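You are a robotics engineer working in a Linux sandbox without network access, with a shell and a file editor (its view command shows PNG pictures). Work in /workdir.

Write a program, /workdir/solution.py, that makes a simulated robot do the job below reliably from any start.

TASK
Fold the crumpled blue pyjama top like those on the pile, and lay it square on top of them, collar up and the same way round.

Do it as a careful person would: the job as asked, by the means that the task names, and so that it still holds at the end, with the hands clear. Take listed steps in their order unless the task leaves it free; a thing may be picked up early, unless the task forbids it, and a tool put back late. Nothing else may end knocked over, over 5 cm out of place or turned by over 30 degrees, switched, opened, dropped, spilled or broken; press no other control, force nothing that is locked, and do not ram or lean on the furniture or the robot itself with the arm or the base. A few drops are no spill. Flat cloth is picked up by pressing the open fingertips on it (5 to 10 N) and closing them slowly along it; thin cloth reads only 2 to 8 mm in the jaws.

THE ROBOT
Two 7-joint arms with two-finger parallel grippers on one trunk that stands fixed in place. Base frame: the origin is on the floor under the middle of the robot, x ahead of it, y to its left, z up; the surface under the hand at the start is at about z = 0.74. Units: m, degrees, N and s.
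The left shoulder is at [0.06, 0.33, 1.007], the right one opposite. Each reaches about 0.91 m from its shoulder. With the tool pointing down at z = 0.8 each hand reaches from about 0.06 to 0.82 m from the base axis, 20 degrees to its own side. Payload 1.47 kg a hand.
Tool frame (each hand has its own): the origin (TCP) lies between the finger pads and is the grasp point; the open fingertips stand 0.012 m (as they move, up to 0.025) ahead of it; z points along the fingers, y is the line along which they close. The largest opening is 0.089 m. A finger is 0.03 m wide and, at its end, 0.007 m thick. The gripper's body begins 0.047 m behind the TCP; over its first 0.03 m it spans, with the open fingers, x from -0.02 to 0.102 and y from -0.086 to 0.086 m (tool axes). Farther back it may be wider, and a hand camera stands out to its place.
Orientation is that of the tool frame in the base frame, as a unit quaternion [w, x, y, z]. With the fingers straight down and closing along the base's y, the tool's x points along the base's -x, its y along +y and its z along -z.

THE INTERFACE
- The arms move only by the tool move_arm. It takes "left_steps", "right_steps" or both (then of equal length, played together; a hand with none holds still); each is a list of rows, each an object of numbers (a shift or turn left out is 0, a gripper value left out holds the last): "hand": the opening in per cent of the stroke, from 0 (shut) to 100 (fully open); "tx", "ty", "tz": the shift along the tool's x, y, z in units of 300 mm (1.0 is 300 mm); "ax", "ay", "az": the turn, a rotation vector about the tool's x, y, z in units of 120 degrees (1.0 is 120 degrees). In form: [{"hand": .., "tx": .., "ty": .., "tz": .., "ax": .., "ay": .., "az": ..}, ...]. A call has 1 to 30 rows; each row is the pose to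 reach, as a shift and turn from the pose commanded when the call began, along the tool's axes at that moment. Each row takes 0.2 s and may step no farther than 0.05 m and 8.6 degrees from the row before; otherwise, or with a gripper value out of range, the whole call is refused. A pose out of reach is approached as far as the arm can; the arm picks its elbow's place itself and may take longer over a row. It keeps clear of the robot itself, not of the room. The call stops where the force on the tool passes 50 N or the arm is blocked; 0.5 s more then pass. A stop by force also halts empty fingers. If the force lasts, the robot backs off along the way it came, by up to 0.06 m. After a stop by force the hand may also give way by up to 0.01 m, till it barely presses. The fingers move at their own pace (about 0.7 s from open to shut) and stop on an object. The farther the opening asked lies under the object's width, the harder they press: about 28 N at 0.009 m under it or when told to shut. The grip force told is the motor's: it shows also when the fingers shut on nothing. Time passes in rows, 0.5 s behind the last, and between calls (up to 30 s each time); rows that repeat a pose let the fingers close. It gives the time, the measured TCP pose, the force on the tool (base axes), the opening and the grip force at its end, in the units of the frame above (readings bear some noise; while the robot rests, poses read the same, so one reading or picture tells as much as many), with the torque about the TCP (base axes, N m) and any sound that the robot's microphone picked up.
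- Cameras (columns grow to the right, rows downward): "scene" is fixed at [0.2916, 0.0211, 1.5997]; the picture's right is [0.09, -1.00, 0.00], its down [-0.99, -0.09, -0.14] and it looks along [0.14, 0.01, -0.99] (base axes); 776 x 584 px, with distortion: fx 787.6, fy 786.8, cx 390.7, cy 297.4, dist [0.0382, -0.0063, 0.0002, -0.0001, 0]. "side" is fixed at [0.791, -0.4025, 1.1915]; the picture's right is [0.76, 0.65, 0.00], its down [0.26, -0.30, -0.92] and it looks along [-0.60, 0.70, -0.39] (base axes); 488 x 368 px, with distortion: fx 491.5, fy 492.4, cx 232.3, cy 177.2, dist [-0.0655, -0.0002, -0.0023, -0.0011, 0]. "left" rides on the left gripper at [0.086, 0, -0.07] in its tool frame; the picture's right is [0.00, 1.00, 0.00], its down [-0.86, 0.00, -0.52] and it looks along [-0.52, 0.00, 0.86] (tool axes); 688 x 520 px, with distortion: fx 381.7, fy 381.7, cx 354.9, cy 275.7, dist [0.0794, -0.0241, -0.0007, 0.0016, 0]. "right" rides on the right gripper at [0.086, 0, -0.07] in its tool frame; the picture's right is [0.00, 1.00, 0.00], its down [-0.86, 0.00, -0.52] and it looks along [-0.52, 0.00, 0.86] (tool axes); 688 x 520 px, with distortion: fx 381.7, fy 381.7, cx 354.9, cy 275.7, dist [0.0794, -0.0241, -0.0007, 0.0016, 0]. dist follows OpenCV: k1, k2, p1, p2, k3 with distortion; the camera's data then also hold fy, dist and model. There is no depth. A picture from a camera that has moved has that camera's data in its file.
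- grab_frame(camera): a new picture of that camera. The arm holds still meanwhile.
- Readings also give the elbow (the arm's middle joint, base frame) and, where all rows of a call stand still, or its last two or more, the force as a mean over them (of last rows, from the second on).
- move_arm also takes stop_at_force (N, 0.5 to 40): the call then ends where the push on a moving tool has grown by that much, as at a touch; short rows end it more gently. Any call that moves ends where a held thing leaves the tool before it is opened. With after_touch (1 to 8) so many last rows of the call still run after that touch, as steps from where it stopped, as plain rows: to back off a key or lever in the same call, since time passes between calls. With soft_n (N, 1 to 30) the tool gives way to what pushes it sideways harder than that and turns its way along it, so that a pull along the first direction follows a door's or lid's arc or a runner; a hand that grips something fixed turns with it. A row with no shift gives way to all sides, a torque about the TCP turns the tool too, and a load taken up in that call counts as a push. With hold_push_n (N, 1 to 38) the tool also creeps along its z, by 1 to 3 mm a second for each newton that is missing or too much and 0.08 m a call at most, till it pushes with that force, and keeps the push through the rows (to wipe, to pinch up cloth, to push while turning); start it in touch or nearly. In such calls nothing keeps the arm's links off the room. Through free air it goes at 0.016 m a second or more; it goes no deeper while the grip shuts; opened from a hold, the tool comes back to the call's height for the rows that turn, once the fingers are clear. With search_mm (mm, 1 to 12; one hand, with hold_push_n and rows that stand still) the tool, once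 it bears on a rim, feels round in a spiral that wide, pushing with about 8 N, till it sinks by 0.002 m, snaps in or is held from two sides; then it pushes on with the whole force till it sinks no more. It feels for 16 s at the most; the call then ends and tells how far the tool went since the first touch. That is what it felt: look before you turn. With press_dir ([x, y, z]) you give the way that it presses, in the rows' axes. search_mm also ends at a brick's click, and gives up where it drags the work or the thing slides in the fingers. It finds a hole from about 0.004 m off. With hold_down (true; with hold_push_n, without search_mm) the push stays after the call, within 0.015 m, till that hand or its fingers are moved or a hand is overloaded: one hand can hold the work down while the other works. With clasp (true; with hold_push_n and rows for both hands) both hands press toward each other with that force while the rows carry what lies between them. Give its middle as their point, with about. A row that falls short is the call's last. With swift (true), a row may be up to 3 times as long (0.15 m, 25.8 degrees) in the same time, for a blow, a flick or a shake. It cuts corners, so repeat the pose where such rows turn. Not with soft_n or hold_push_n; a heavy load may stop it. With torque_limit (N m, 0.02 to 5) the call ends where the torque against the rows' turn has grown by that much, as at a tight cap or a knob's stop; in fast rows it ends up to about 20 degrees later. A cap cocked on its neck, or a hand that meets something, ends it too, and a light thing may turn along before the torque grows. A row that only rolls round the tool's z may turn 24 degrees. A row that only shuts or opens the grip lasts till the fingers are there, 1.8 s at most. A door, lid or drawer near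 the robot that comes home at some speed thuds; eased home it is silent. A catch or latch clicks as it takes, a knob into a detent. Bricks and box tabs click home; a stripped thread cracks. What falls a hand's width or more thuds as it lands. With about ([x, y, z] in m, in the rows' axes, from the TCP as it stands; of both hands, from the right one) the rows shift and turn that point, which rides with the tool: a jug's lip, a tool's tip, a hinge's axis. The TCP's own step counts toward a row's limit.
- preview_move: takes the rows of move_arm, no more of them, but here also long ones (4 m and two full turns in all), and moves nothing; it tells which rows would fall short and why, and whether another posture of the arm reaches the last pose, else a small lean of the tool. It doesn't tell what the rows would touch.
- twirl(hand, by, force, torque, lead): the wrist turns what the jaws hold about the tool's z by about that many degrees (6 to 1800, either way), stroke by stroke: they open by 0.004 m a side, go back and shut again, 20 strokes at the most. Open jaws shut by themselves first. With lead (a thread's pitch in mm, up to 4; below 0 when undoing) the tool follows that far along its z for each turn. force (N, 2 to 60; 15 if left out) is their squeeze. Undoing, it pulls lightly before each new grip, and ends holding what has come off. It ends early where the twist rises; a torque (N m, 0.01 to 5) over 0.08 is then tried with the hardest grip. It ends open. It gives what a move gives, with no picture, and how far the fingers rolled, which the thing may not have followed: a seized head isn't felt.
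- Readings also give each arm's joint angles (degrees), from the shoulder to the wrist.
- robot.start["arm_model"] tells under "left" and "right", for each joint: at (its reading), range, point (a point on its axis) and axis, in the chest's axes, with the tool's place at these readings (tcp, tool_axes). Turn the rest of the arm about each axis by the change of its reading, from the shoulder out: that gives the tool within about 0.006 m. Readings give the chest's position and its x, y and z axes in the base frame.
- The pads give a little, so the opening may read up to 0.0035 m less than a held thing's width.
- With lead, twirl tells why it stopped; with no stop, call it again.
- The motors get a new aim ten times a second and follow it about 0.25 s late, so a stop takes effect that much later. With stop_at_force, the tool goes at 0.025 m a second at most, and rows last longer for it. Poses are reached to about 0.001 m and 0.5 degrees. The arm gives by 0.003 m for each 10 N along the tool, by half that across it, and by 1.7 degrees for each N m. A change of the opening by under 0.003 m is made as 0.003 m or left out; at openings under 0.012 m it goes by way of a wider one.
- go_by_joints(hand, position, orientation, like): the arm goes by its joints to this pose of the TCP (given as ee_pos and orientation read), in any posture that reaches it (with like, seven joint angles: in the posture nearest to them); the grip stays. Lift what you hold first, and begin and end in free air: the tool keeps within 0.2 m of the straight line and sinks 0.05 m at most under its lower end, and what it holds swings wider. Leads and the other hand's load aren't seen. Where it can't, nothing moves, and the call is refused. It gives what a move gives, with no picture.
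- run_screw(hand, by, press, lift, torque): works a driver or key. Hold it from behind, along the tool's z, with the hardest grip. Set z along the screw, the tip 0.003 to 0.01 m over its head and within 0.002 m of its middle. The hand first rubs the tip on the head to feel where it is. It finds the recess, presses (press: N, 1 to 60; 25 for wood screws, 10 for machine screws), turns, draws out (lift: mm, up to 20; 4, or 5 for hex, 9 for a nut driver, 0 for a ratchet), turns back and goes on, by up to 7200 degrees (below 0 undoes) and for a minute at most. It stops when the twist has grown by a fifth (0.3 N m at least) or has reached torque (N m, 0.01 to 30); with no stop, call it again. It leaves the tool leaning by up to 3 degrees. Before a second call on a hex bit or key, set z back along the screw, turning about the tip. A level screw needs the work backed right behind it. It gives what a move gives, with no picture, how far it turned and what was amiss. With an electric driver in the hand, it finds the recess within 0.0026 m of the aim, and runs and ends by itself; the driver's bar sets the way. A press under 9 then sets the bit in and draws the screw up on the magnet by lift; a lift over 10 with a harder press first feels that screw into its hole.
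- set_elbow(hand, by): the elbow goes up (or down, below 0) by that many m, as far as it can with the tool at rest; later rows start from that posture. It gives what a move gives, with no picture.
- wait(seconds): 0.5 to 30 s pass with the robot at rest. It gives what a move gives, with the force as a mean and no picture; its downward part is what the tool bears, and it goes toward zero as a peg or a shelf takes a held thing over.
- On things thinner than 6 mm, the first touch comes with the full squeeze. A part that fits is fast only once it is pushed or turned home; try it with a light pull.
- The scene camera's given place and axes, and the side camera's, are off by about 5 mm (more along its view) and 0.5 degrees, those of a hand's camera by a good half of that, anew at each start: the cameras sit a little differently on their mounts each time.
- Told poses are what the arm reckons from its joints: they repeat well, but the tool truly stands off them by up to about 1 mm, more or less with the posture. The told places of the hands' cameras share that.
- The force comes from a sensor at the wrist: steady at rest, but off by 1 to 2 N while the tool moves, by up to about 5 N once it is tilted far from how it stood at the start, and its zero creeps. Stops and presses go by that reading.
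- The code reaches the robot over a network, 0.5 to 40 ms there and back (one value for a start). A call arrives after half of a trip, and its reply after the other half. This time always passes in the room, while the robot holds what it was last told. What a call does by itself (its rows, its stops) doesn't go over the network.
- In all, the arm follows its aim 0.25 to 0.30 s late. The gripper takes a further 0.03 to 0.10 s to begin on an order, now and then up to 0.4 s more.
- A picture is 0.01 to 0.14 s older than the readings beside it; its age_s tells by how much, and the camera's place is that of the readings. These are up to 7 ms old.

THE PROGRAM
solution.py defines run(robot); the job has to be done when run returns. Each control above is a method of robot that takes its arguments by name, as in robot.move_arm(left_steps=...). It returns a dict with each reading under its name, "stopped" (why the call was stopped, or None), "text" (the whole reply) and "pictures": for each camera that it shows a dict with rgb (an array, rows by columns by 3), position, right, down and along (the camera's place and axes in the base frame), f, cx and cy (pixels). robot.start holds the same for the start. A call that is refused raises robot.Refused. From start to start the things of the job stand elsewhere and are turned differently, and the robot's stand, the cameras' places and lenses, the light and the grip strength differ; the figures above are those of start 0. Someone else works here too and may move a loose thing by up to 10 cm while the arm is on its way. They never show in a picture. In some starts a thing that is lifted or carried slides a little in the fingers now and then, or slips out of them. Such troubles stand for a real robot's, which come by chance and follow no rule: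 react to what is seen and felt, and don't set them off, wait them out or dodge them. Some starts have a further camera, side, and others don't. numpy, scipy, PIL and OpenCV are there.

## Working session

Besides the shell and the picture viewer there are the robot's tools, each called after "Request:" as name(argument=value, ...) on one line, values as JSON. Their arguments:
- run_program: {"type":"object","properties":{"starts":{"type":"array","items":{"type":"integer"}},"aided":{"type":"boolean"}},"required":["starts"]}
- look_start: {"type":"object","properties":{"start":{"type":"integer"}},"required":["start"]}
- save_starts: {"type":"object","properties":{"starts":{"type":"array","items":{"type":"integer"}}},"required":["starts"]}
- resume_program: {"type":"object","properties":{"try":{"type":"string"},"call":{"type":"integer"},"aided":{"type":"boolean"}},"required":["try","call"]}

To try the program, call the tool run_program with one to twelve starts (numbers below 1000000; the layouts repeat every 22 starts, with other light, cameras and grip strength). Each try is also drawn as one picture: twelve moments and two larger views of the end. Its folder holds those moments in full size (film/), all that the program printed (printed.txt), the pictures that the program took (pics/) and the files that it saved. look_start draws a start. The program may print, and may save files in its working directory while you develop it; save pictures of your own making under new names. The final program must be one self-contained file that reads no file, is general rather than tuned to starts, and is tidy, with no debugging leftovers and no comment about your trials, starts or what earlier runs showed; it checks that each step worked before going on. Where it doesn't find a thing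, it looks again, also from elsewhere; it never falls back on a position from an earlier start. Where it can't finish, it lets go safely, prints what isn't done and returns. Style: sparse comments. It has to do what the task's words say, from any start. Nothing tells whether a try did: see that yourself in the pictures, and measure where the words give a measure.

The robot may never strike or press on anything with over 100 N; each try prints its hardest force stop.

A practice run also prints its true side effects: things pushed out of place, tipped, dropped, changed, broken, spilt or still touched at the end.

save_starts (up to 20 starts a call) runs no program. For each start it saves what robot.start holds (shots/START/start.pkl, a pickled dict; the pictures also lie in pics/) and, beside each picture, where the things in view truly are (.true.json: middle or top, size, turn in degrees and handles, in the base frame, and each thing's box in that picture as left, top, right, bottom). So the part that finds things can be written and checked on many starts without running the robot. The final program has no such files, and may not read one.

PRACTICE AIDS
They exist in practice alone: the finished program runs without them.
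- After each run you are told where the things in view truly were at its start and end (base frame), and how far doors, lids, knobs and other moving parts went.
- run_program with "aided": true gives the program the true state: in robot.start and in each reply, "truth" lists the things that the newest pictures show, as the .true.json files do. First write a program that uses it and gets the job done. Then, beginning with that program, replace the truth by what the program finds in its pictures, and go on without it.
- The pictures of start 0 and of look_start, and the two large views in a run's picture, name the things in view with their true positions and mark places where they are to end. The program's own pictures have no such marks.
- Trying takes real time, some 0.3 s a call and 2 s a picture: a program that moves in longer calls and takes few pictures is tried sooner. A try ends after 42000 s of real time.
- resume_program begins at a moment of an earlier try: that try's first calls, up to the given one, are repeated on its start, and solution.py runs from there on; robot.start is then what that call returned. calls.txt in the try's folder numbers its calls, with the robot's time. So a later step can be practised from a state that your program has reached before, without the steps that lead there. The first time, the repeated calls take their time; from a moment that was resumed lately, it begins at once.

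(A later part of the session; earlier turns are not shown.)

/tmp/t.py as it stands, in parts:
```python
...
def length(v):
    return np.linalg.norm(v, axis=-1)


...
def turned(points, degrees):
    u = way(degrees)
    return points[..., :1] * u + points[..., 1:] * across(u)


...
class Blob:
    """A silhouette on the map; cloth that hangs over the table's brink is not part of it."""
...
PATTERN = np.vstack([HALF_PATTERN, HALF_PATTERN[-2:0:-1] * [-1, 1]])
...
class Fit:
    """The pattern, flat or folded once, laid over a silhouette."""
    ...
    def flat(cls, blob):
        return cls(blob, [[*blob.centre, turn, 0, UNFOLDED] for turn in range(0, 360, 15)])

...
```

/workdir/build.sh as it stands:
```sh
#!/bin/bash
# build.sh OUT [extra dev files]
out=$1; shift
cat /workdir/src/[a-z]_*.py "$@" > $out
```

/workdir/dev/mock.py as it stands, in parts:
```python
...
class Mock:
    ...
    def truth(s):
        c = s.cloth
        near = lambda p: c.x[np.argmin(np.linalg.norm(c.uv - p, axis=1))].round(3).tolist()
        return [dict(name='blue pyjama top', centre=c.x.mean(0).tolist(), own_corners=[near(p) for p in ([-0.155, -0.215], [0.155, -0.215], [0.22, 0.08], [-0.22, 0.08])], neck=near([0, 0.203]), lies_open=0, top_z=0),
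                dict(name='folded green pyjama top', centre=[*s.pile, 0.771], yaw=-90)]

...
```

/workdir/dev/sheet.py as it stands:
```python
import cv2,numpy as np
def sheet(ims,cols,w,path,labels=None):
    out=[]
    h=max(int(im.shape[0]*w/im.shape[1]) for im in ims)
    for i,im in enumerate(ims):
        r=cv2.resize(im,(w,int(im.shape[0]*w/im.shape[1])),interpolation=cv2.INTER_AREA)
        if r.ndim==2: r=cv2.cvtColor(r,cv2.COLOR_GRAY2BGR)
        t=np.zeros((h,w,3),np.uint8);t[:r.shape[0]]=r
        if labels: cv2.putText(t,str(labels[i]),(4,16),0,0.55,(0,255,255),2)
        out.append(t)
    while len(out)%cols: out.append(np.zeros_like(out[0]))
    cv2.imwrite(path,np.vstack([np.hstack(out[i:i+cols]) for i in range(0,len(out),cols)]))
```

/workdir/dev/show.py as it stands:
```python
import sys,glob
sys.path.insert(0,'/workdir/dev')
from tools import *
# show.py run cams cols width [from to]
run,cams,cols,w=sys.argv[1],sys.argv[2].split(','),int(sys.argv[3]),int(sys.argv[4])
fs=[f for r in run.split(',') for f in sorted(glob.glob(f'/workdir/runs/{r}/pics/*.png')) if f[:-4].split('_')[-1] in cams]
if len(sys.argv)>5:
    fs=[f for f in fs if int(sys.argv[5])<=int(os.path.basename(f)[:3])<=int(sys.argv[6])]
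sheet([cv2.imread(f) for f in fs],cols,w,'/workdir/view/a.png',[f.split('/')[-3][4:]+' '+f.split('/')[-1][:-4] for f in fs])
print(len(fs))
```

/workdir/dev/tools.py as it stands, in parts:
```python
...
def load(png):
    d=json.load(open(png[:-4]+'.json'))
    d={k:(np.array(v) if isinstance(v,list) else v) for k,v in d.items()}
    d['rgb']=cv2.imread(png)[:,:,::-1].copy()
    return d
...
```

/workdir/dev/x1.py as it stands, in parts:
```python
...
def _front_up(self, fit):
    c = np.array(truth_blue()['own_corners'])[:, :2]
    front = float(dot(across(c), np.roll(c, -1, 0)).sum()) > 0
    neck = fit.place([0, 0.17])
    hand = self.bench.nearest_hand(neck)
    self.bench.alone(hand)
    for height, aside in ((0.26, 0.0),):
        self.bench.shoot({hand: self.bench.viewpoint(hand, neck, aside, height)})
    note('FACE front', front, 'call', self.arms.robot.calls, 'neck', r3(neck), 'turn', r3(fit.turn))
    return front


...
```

```bash
cd /workdir && ls runs/006_start13/pics | grep png | tr '\n' ' '; echo; ls runs/006_start0/pics | grep png | tr '\n' ' '; echo;  ls runs/006_start8/pics | grep png | tr '\n' ' '; python dev/show.py 006_start0 side 4 420
```

```text
000_left.png 000_right.png 000_scene.png 000_side.png 005_left.png 006_right.png 008_left.png 009_right.png 024_right.png 026_right.png 030_left.png 031_right.png 042_scene.png 043_side.png 048_left.png 049_right.png 058_scene.png 059_side.png 064_left.png 065_right.png 077_scene.png 078_side.png 083_left.png 084_right.png 096_scene.png 097_side.png 102_left.png 103_right.png 106_left.png 107_right.png 117_scene.png 118_side.png 124_left.png 125_right.png 128_right.png 139_scene.png 140_side.png 144_left.png 145_right.png 154_scene.png 155_side.png 159_left.png 160_right.png 168_scene.png 169_side.png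 173_left.png 174_right.png 179_right.png 180_scene.png 181_side.png 191_left.png 192_right.png 196_left.png 197_right.png 198_scene.png 199_side.png 211_left.png 212_right.png 213_scene.png 214_side.png 
000_left.png 000_right.png 000_scene.png 000_side.png 005_left.png 006_right.png 008_left.png 009_right.png 024_right.png 027_right.png 030_left.png 031_right.png 042_scene.png 043_side.png 048_left.png 049_right.png 061_scene.png 062_side.png 067_left.png 068_right.png 079_scene.png 080_side.png 085_left.png 086_right.png 097_scene.png 098_side.png 103_left.png 104_right.png 115_scene.png 116_side.png 121_left.png 122_right.png 132_scene.png 133_side.png 137_left.png 138_right.png 142_right.png 143_scene.png 144_side.png 154_left.png 155_right.png 156_scene.png 157_side.png 169_left.png 170_right.png 171_scene.png 172_side.png 189_left.png 190_right.png 191_scene.png 192_side.png 196_right.png 199_right.png 
000_left.png 000_right.png 000_scene.png 000_side.png 005_left.png 006_right.png 008_left.png 009_right.png 024_right.png 027_right.png 030_left.png 031_right.png 043_scene.png 044_side.png 051_left.png 052_right.png 069_left.png 070_right.png 080_scene.png 081_side.png 086_left.png 087_right.png 096_scene.png 097_side.png 102_left.png 103_right.png 115_scene.png 116_side.png 122_left.png 123_right.png 135_scene.png 136_side.png 141_left.png 142_right.png 153_scene.png 154_side.png 158_left.png 159_right.png 164_right.png 165_scene.png 166_side.png 178_left.png 179_right.png 180_scene.png 181_side.png 192_left.png 193_right.png 194_scene.png 195_side.png 11
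```

View /workdir/view/a.png

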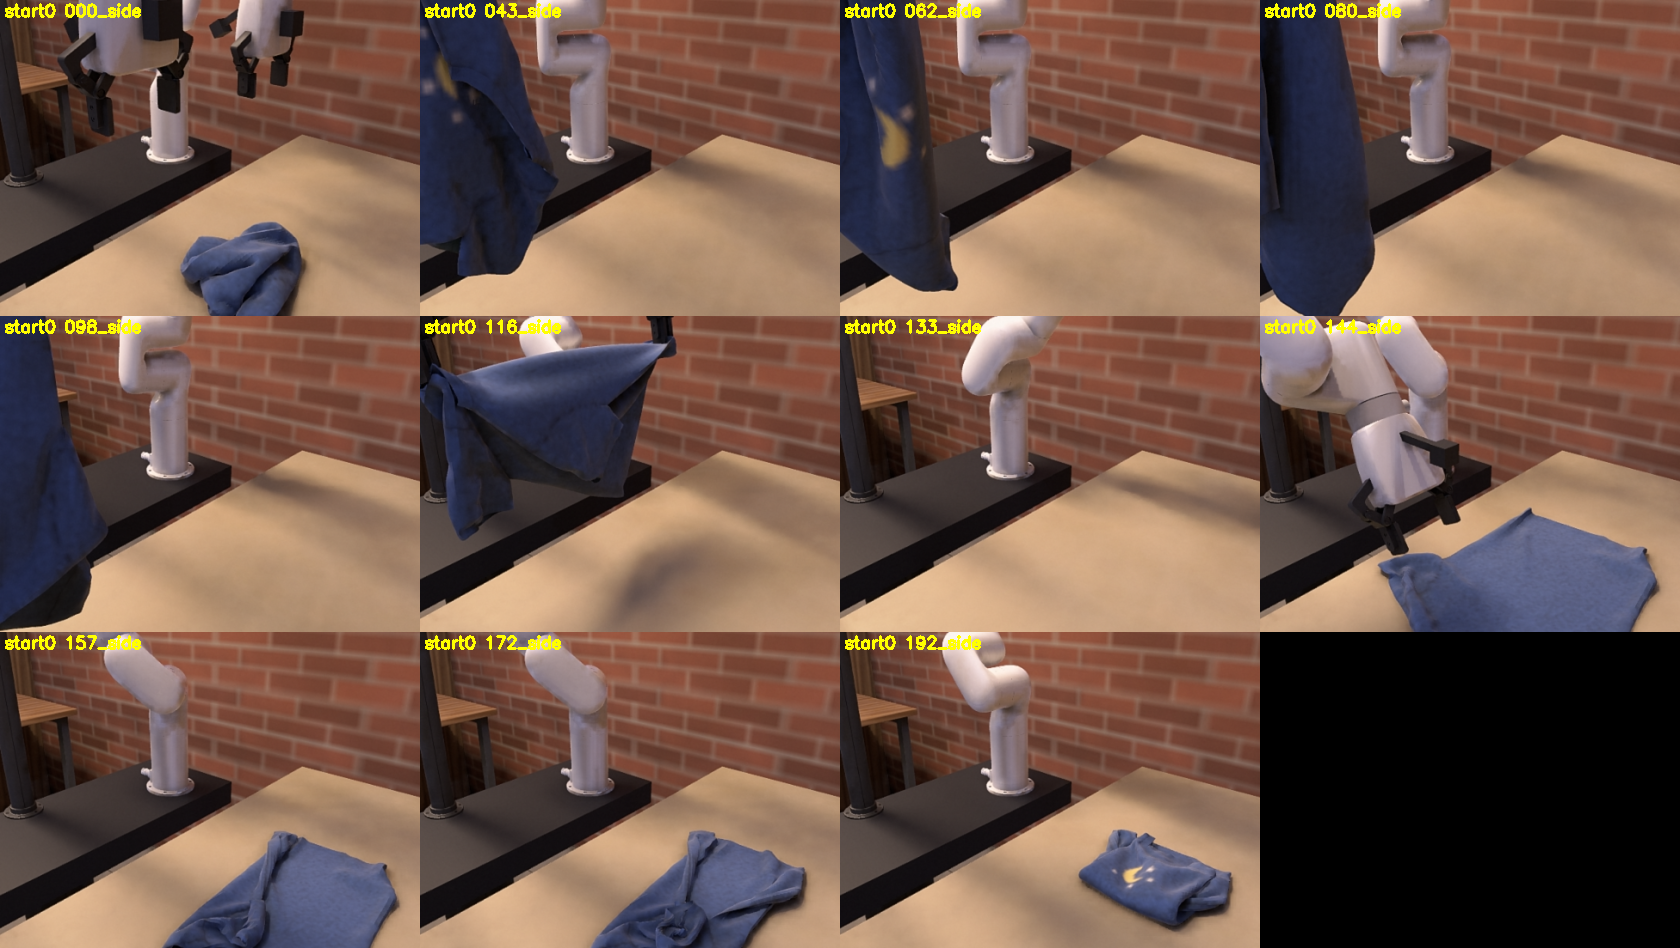

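```bash
cd /workdir && cat dev/tools.py; python - <<'EOF'
import sys
sys.path.insert(0,'dev')
from sheet import sheet
import cv2
fs=['006_start13/pics/179_right','006_start13/pics/128_right','006_start13/pics/199_side','006_start13/pics/214_side','006_start0/pics/192_side','006_start0/pics/189_left']
sheet([cv2.imread(f'runs/{f}.png') for f in fs],3,600,'view/a.png',fs)
EOF
```

```text
import cv2,json,numpy as np,pickle,glob,os
from sheet import sheet
def load(png):
    d=json.load(open(png[:-4]+'.json'))
    d={k:(np.array(v) if isinstance(v,list) else v) for k,v in d.items()}
    d['rgb']=cv2.imread(png)[:,:,::-1].copy()
    return d
def project(pic,P):
    d=np.asarray(P,float)-pic['position']
    z=np.maximum(d@pic['along'],1e-3);x=d@pic['right']/z;y=d@pic['down']/z
    k1,k2,p1,p2,k3=pic.get('dist',np.zeros(5))
    r2=np.minimum(x*x+y*y,2.0);f=1+k1*r2+k2*r2**2+k3*r2**3
    return np.stack([pic['cx']+pic['f']*(x*f+2*p1*x*y+p2*(r2+2*x*x)),pic['cy']+pic.get('fy',pic['f'])*(y*f+p1*(r2+2*y*y)+2*p2*x*y)],-1)
def top(pic,x0,x1,y0,y1,res=0.002,z=0.74,grid=True):
    xs=np.arange(x1,x0,-res);ys=np.arange(y1,y0,-res)
    X,Y=np.meshgrid(xs,ys,indexing='ij')
    uv=project(pic,np.stack([X,Y,np.full_like(X,z)],-1)).astype(np.float32)
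    im=cv2.remap(pic['rgb'],uv[...,0],uv[...,1],cv2.INTER_CUBIC)[:,:,::-1].copy()
    if grid:
        for x in np.arange(np.ceil(x0*10)/10,x1,0.1):
            r=int(round((x1-x)/res));cv2.putText(im,f'{x:.1f}',(0,r),0,0.4,(255,255,255),1)
            for y in np.arange(np.ceil(y0*10)/10,y1,0.1):
                cv2.drawMarker(im,(int(round((y1-y)/res)),r),(255,255,255),0,5)
        for y in np.arange(np.ceil(y0*10)/10,y1,0.1):
            cv2.putText(im,f'{y:.1f}',(int((y1-y)/res)-10,12),0,0.4,(255,255,255),1)
    return im
```

View /workdir/view/a.png

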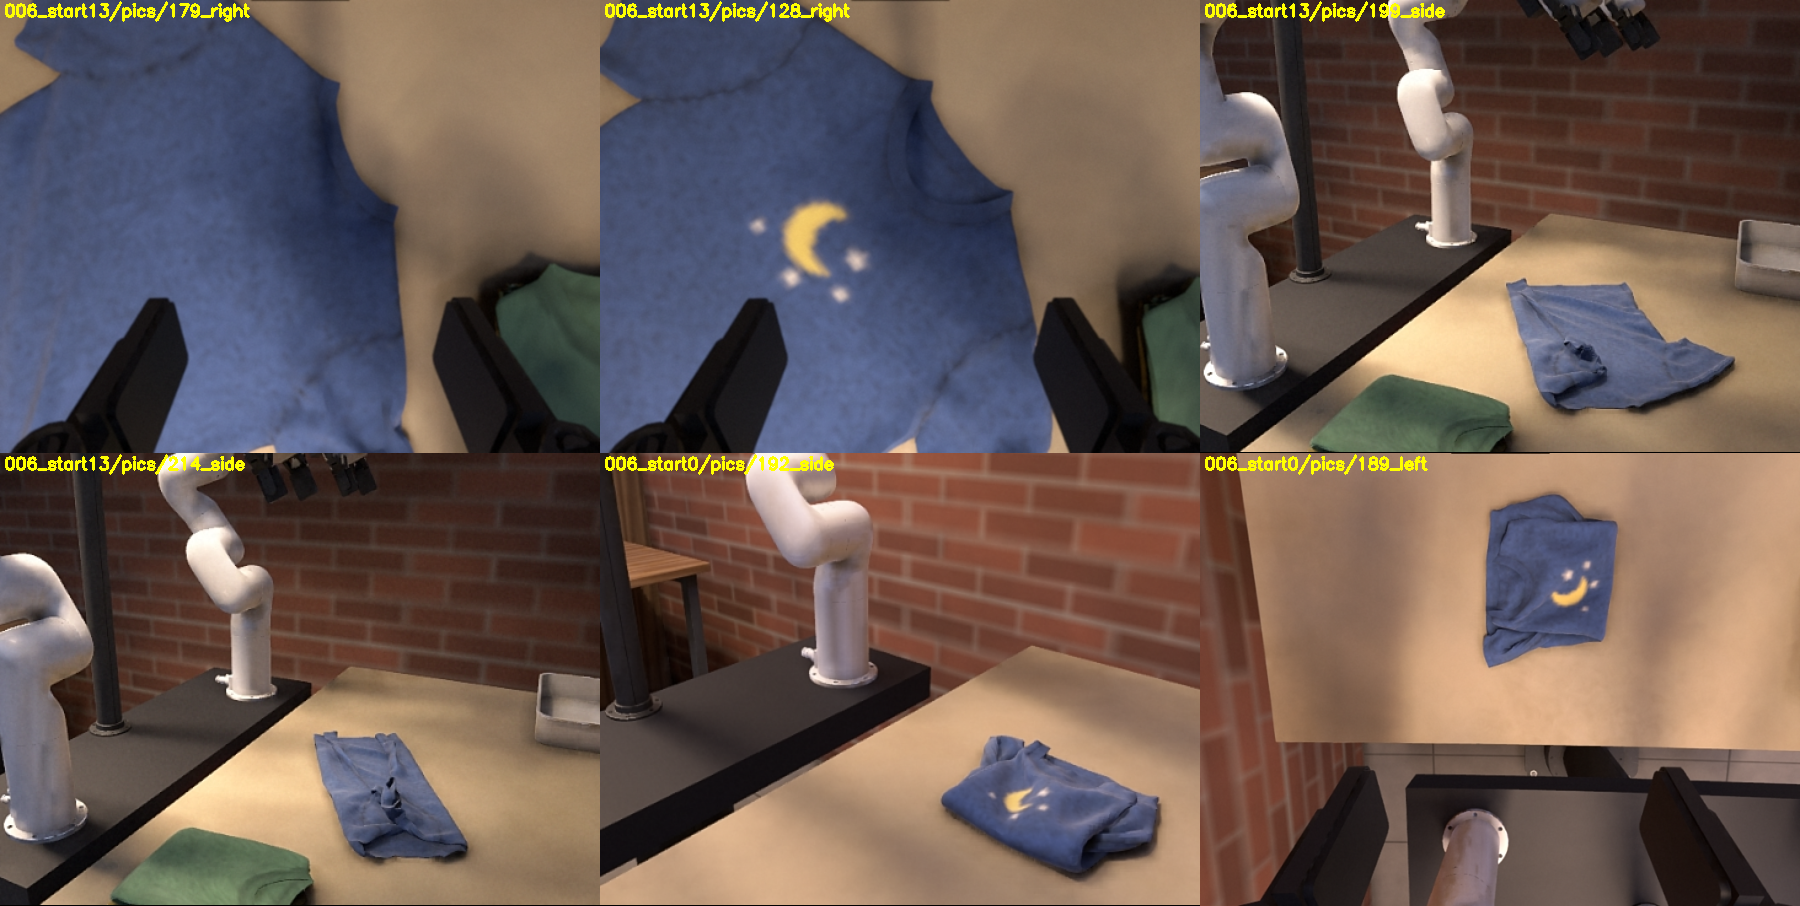

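```bash
cd /workdir && cat > dev/data.py <<'EOF'
import re, glob, ast, numpy as np
def states(run):
    """(dir, n, mask, truth, edge) for each look at the blue top."""
    out = []
    for d in sorted(glob.glob(f'/workdir/runs/{run}')):
        lines = open(d + '/log.txt').read().split('\n')
        n, edge = 0, None
        for i, l in enumerate(lines):
            if l.startswith(('FOUND', 'ACT', 'SURVEY')):
                n += 1
            if l.startswith('SURVEY'):
                edge = float(l.split()[2])
            if l.startswith('FOUND blue') and edge:
                t = ast.literal_eval(lines[i + 1][9:]) if lines[i + 1].startswith('   truth') else None
                out.append((d, n, np.load(f'{d}/m{n:02d}.npz')['mask'], t, edge))
    return out
EOF
./build.sh /tmp/lib.py; python - <<'EOF'
import sys; sys.path[:0]=['/tmp','dev']
from lib import *
from data import states
S=states('006_*')
ims=[]
for d,n,m,t,e in S:
    if t['lies_open']>0.8:
        c=np.array(t['own_corners'])[:,:2]; nk=np.array(t['neck'][:2])
        print(d[-7:],n,t['lies_open'],'hem',round(length(c[0]-c[1]),3),'cuffs',round(length(c[2]-c[3]),3),'side',length(c[[1,0]]-c[[2,3]]).round(3),'len',round(length(nk-c[:2].mean(0)),3),'top',t['top_z'])
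        b=Blob(m,e); f=Fit.flat(b)
        im=np.zeros((560,560,3),np.uint8)
        own=turned(b.outline-f.centre,-f.turn)
        P=lambda p:np.int32(np.round(np.c_[280+p[:,0]*1000,280-p[:,1]*1000]))
        for g in range(-250,251,50):
            cv2.line(im,(280+g,0),(280+g,559),(50,50,50));cv2.line(im,(0,280+g),(559,280+g),(50,50,50))
        cv2.polylines(im,[P(PATTERN)],True,(0,200,200));cv2.polylines(im,[P(own)],True,(255,255,255))
        for p in P(turned(np.vstack([c,nk])-f.centre,-f.turn)): cv2.circle(im,tuple(p.tolist()),3,(0,0,255),-1)
        cv2.putText(im,f'{d[-7:]} {n}',(5,20),0,0.6,(255,255,255))
        ims.append(im)
while len(ims)%3: ims.append(ims[0]*0)
cv2.imwrite('view/a.png',np.vstack([np.hstack(ims[i:i+3]) for i in range(0,len(ims),3)]))
EOF
```

```text
_start0 17 0.91 hem 0.239 cuffs 0.465 side [0.309 0.349] len 0.395 top 0.764
start13 15 0.91 hem 0.224 cuffs 0.465 side [0.322 0.334] len 0.402 top 0.783
start13 17 0.88 hem 0.252 cuffs 0.418 side [0.327 0.335] len 0.398 top 0.77
start13 19 0.87 hem 0.281 cuffs 0.446 side [0.31  0.354] len 0.387 top 0.768
start13 21 0.92 hem 0.286 cuffs 0.474 side [0.319 0.342] len 0.401 top 0.761
start16 19 0.81 hem 0.286 cuffs 0.435 side [0.29  0.294] len 0.352 top 0.771
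start17 11 0.83 hem 0.277 cuffs 0.369 side [0.273 0.221] len 0.362 top 0.768
_start8 19 0.9 hem 0.245 cuffs 0.453 side [0.308 0.337] len 0.398 top 0.775
```

View /workdir/view/a.png

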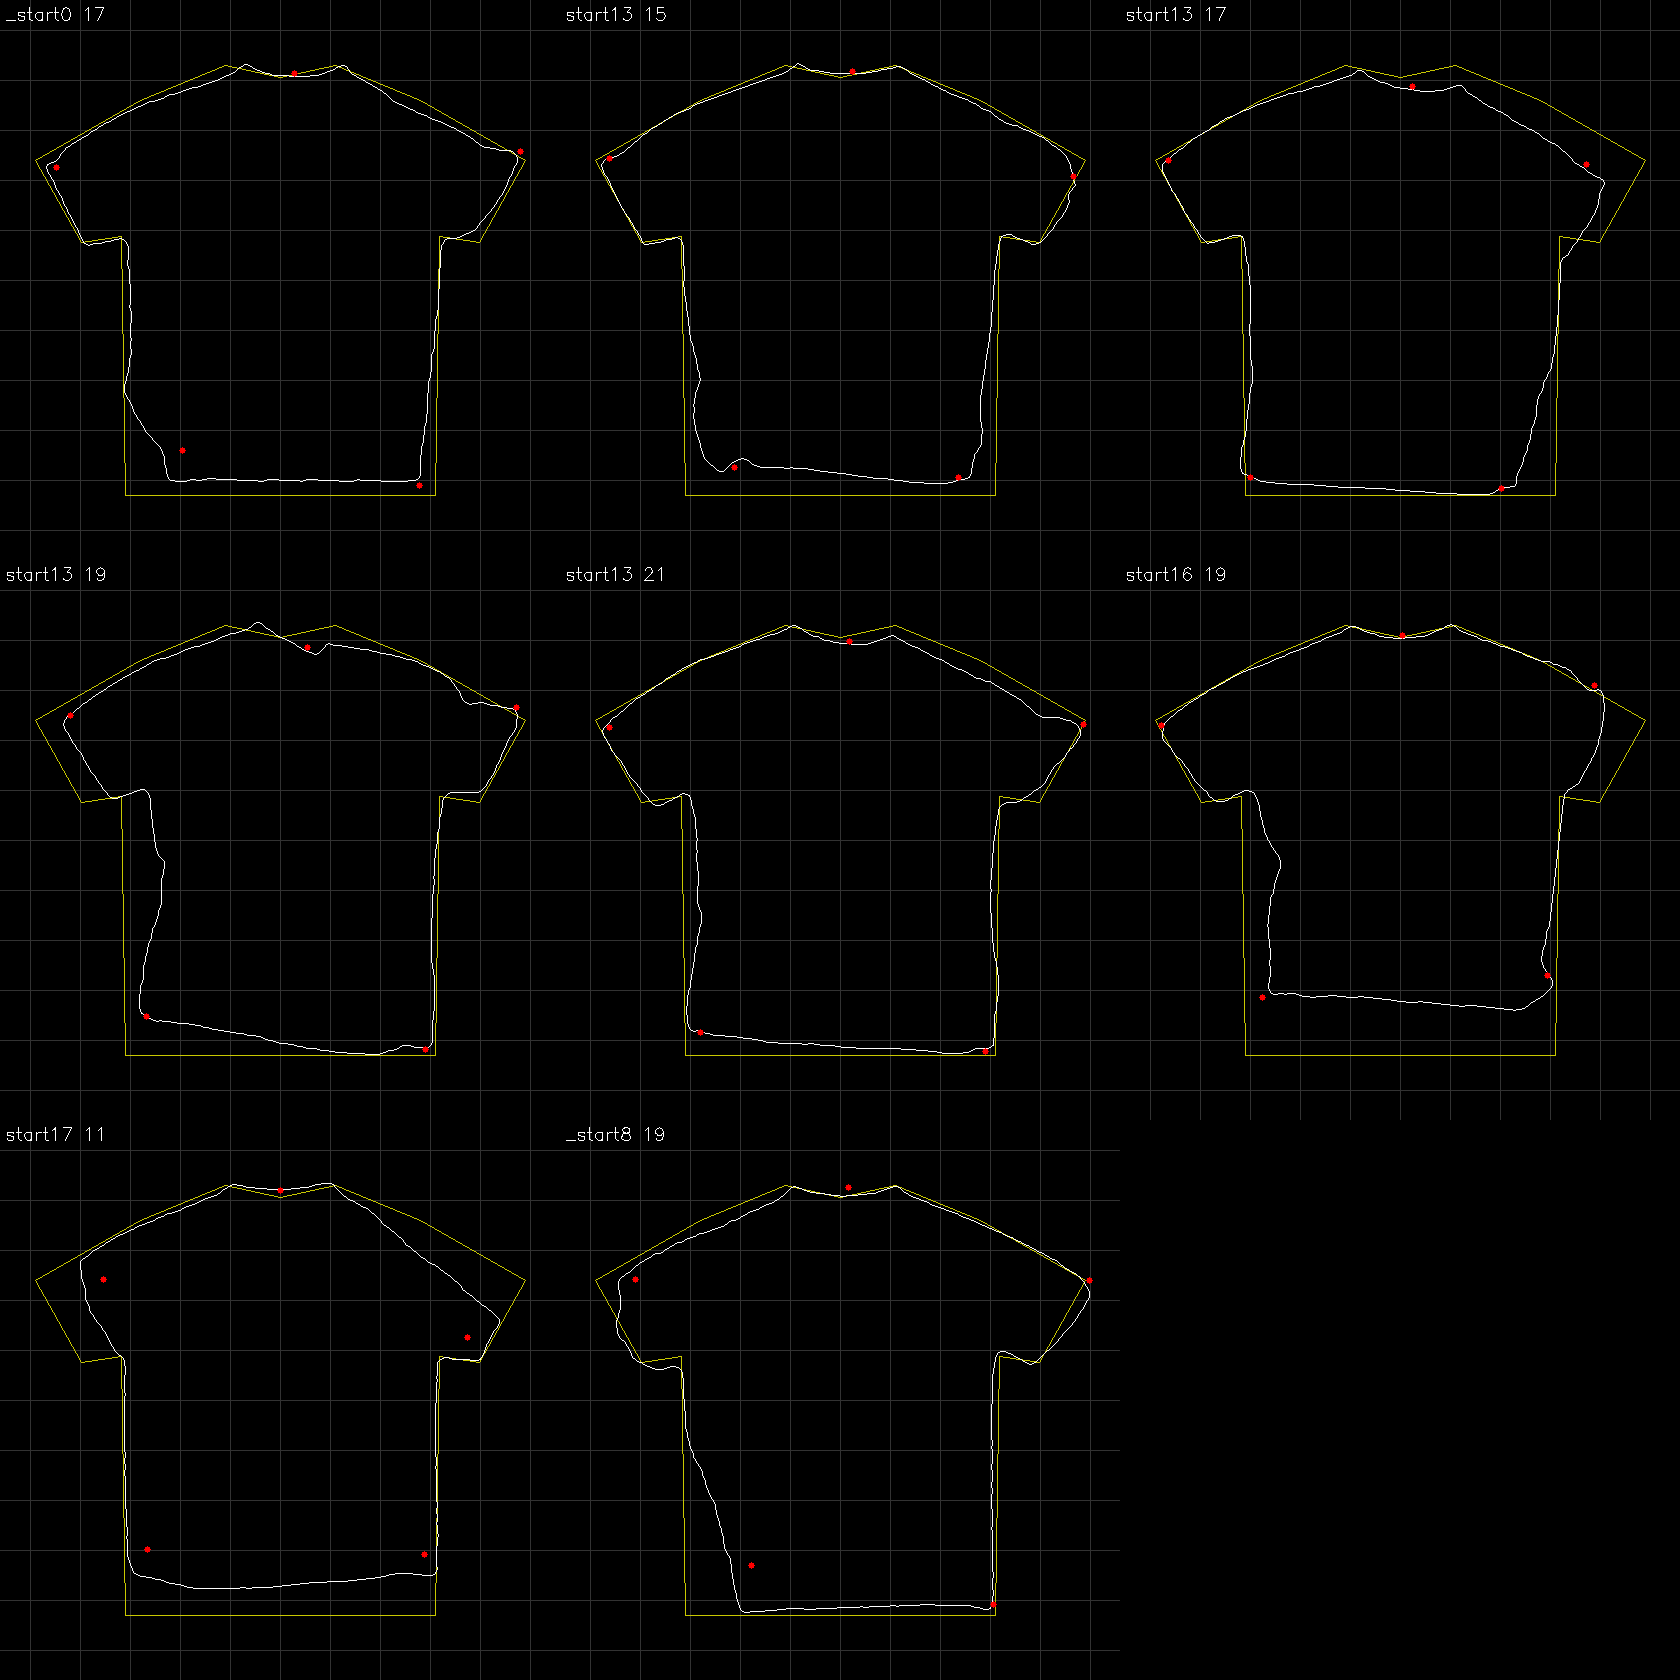

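```bash
cd /workdir && grep -n -B9 -A4 "arm was blocked" runs/006_start21/log.txt | head -24 | cut -c1-250; echo; grep -B5 -A4 "held thing left" runs/006_start8/log.txt | head -12 | cut -c1-250; echo; awk '/stretch.: True/{f=1} f{print; n++} n>17{exit}' runs/006_start17/log.txt | sed 's/q\[[^]]*\]//g' | cut -c1-200; cat dev/kin.py
```

```text
144-   #136 241.9s r3956 move5 R [0.396, -0.38, 1.175] F[-0.3, -0.5, -0.1] g88.8 q[-1, -31, -5, 114, -1, 87, -6] 
145-   #137 245.3s r3965 move10 L [0.768, 0.04, 0.873] F[-0.2, -0.1, 0.7] g34.0 q[0, 65, 49, 49, -47, 63, 6] 
146-   #138 247.3s r3971 move2 L [0.768, 0.039, 0.821] F[0.1, 0.0, 0.5] g34.0 q[2, 70, 47, 47, -47, 61, 6] 
147-   #139 248.3s r3983 move2 L [0.768, 0.041, 0.772] F[-0.1, -0.1, 1.5] g34.0 q[2, 73, 44, 49, -48, 55, 7] 
148-   #140 249.1s r4003 move1 L [0.769, 0.041, 0.771] F[-0.1, 0.1, 2.5] g34.0 q[2, 73, 44, 48, -48, 55, 7] 
149-   #141 249.9s r4025 move1 L [0.768, 0.041, 0.77] F[0.3, 0.2, 4.3] g34.0 q[2, 73, 44, 49, -48, 55, 7] 
150-   #142 250.7s r4047 move1 L [0.769, 0.041, 0.77] F[-0.9, 0.5, 5.6] g34.0 q[2, 74, 44, 49, -48, 55, 7] 
151-   #143 251.4s r4069 move1 L [0.769, 0.041, 0.77] F[-1.0, 0.5, 5.7] g34.0 q[2, 74, 44, 48, -48, 55, 7] 
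152-   #144 253.0s r4121 move5 L [0.761, 0.028, 0.77] F[0.6, 1.5, 4.9] g5.9 q[2, 74, 47, 49, -50, 56, 9] 
153:   #145 257.7s r4253 move20 L [0.458, 0.323, 1.306] F[0.0, -0.5, 0.4] g5.7 q[-106, 45, 149, 100, -46, 90, 2] STOP stopped in row 20 (left hand): the arm was blocked (forearm on something outside); the commanded pose is now the measured one
154-       ['the left forearm leant on something, up to 32 N']
155:SET DOWN <run_path>.Trouble: stopped in row 20 (left hand): the arm was blocked (forearm on something outside); the commanded pose is now the measured one
156-   #146 262.6s r4481 move22 L [0.535, -0.166, 0.832] F[-0.2, -0.6, 1.3] g5.7 q[-99, -45, 143, 94, -11, 27, 36] 
157-   #147 264.6s r4615 move5 L [0.534, -0.165, 0.922] F[0.1, -0.4, 0.6] g45.1 q[-97, -36, 142, 91, -12, 37, 32] 
158-   #148 267.1s r4658 move8 L [0.493, -0.028, 1.237] F[0.0, -0.1, 0.6] g88.3 q[-89, -6, 133, 76, -16, 77, 46] R [0.492, -0.297, 1.237] F[0.0, -0.2, -0.1] g88.8 q[0, -27, 3, 109, 0, 67, 3] 
159-FOUND blue top pics 2 z 0.746 area 0.0202 centre [0.587, -0.173] long [0.182]

   #43 79.9s r894 move2 L [0.393, 0.292, 0.82] F[-0.3, 0.1, 0.2] g33.8 q[-5, -6, 8, 149, 12, 43, 41] R [0.328, 0.163, 0.819] F[0.1, -0.1, 0.2] g33.5 q[22, 37, 45, 104, -32, 52, 64] 
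   #44 80.9s r914 move2 L [0.394, 0.292, 0.77] F[0.9, 0.1, 0.9] g33.8 q[-5, 3, 8, 150, 13, 33, 40] R [0.327, 0.163, 0.768] F[0.2, 0.5, 1.1] g33.5 q[25, 41, 41, 104, -36, 47, 65] 
   #45 81.7s r947 move1 L [0.394, 0.292, 0.769] F[-0.8, 0.2, 4.2] g33.8 q[-5, 3, 8, 150, 14, 32, 40] R [0.327, 0.163, 0.767] F[-0.4, -0.3, 4.7] g33.5 q[25, 41, 41, 104, -36, 47, 66] 
   #46 82.4s r980 move1 L [0.395, 0.292, 0.768] F[-1.1, -1.7, 7.7] g34.6 q[-5, 3, 8, 150, 14, 32, 39] R [0.327, 0.163, 0.767] F[-0.1, 0.1, 5.6] g33.5 q[25, 41, 41, 104, -36, 47, 66] 
   #47 84.0s r1052 move5 L [0.407, 0.281, 0.769] F[-0.5, 0.4, 5.3] g4.3 q[-4, 5, 9, 148, 13, 32, 41] R [0.332, 0.152, 0.768] F[0.0, 1.9, 2.6] g5.0 q[23, 40, 41, 107, -36, 46, 65] 
   #48 86.7s r1162 move14 L [0.328, 0.231, 1.112] F[0.1, 0.7, -0.4] g4.3 q[-4, -41, 10, 128, 16, 89, 67] R [0.284, 0.035, 1.113] F[-0.4, 0.2, -0.2] g0.0 q[2, -26, 43, 112, 19, 77, 8] STOP stopped in row 10 (right hand): the held thing left the tool; 
SET DOWN <run_path>.Trouble: stopped in row 10 (right hand): the held thing left the tool; the commanded pose is now the measured one
   #49 87.7s r1192 move2 R [0.284, 0.034, 1.173] F[0.1, 0.1, 0.2] g88.9 q[1, -22, 43, 100, 16, 86, 10] 
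   #50 90.5s r1281 move10 R [0.396, -0.38, 1.175] F[-0.1, 0.4, 0.1] g88.9 q[-12, -31, 1, 113, 2, 87, -10] 
   #51 93.6s r1385 move13 L [0.504, 0.084, 0.834] F[0.1, 0.2, -0.2] g4.3 q[1, 15, 26, 125, 1, 34, 88] 
   #52 95.6s r1435 move5 L [0.503, 0.084, 0.924] F[0.6, 0.4, -0.2] g45.7 q[0, 5, 27, 120, 6, 48, 86] 

ACT cost 0.3 flip False {'left': [0.44, 0.42, 0.75, -12.72, 0.0, -0.0], 'right': [0.46, 0.03, 0.75, 19.36, 0.0, 0.0]} -> {'left': [0.76, 0.26, 0.75, -15.58, 1.49, -0.16], 'right': [0.76, -0.2, 0.75, 1
   #41 69.9s r849 move9 L [0.441, 0.419, 0.869] F[0.3, 0.1, 0.0] g33.5  R [0.461, 0.029, 0.87] F[-0.1, 0.0, -0.1] g34.0  
   #42 70.8s r852 move2 L [0.441, 0.416, 0.819] F[0.2, -0.1, 0.3] g33.5  R [0.459, 0.027, 0.818] F[-0.2, -0.4, 0.1] g34.0  
   #43 71.8s r867 move2 L [0.44, 0.416, 0.769] F[0.4, 0.9, 2.1] g33.5  R [0.46, 0.027, 0.77] F[0.1, 0.6, 2.1] g34.0  
   #44 72.6s r892 move1 L [0.441, 0.416, 0.768] F[-0.7, 0.2, 6.2] g33.5  R [0.46, 0.028, 0.769] F[-0.7, -0.3, 6.0] g34.0  
   #45 74.1s r969 move5 L [0.437, 0.401, 0.769] F[0.6, 1.5, 4.5] g4.7  R [0.456, 0.042, 0.77] F[0.1, -1.4, 4.5] g6.0  
   #46 76.9s r1081 move11 L [0.359, 0.21, 1.129] F[0.5, 0.3, -0.2] g4.7  R [0.356, -0.158, 1.127] F[-0.4, 0.9, -0.8] g4.5  
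   #47 77.6s r1107 move1 L [0.359, 0.222, 1.128] F[0.2, -0.3, -0.1] g4.7  R [0.357, -0.171, 1.128] F[-0.1, 0.3, -0.3] g4.5  
   #48 79.2s r1164 move1 L [0.359, 0.234, 1.129] F[0.3, -1.2, 0.0] g4.7  R [0.357, -0.184, 1.127] F[-0.2, 1.4, -0.5] g4.5  
   #49 80.5s r1210 move1 L [0.36, 0.246, 1.129] F[0.1, -3.9, -0.3] g3.5  R [0.357, -0.196, 1.127] F[0.2, 4.0, -0.2] g4.5  
   #52 83.5s r1329 move12 L [0.762, 0.235, 0.778] F[0.7, -1.6, 1.5] g3.5  R [0.763, -0.186, 0.778] F[0.6, 1.9, 0.8] g4.5  
   #53 85.8s r1373 move5 L [0.761, 0.236, 0.864] F[0.4, 0.3, 0.1] g44.7  R [0.762, -0.186, 0.866] F[-0.1, 0.1, -0.2] g44.7  
   #54 89.3s r1384 move11 L [0.441, 0.16, 1.235] F[0.3, 0.2, 0.2] g88.7  R [0.44, -0.109, 1.235] F[-0.2, -0.1, -0.3] g88.7  
FOUND blue top pics 2 z 0.745 area 0.1048 centre [0.655, 0.022] long [0.467]
   truth {'centre': [0.691, 0.02, 0.747], 'corners': [[0.773, 0.238, 0.75], [0.494, 0.173, 0.753], [0.49, -0.125, 0.752], [0.772, -0.204, 0.753]], 'top_z': 0.773, 'own_corners': [[0.494, 0.173, 0.753]
FIT n24 err 1.77 worst 0.155 centre [0.703, 0.018] turn 268.4 crease 0 offset 1.000
FIT n4032 err 0.36 worst 0.052 centre [0.706, 0.022] turn 270.9 crease 88 offset 0.097
ACT cost 11.3 flip True {'left': [0.51, 0.16, 0.75, 75.62, 0.0, 0.0], 'right': [0.51, -0.11, 0.75, 75.62, 0.0, 0.0]} -> {'left': [0.83, -0.01, 0.77, 28.97, 30.23, -13.23], 'right': [0.65, -0.18, 0.75,
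import numpy as np
from scipy.spatial.transform import Rotation as Rot


def spin(axis, angle):
    x, y, z = axis
    K = np.array([[0, -z, y], [z, 0, -x], [-y, x, 0]])
    return np.eye(3) + np.sin(angle) * K + (1 - np.cos(angle)) * K @ K


class Chain:
    def __init__(self, model, chest):
        self.at = np.radians(model['at'])
        self.lo, self.hi = np.radians(model['range']).T
        self.point = np.array(model['point']) + chest
        self.axis = np.array(model['axis'])
        self.axis /= np.linalg.norm(self.axis, axis=1)[:, None]
        self.tcp = np.array(model['tcp']) + chest
        self.R = Rot.from_matrix(np.array(model['tool_axes']).T).as_matrix()

    def fk(self, q):
        R, t = np.eye(3), np.zeros(3)
        pts, axes = np.zeros((7, 3)), np.zeros((7, 3))
        for i in range(7):
            pts[i], axes[i] = R @ self.point[i] + t, R @ self.axis[i]
            S = spin(axes[i], q[i] - self.at[i])
            R, t = S @ R, S @ (t - pts[i]) + pts[i]
        return R @ self.tcp + t, R @ self.R, pts, axes

    def ik(self, p, R, q, rest=None, n=60):
        q = np.array(q, float)
        for _ in range(n):
            p1, R1, pts, axes = self.fk(q)
            e = np.r_[p - p1, 0.3 * Rot.from_matrix(R @ R1.T).as_rotvec()]
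            J = np.r_[np.cross(axes, p - pts).T, 0.3 * axes.T]
            Ji = J.T @ np.linalg.inv(J @ J.T + 4e-4 * np.eye(6))
            dq = Ji @ e
            if rest is not None:
                dq[:] += (np.eye(7) - Ji @ J) @ (np.array([0, 0, 0.3, 0, 0, 0, 0]) * (rest - q))
            q = np.clip(q + dq / max(1, abs(dq).max() / 0.3), self.lo, self.hi)
            if abs(dq).max() < 1e-3:
                break
        return q, np.linalg.norm(e)
```

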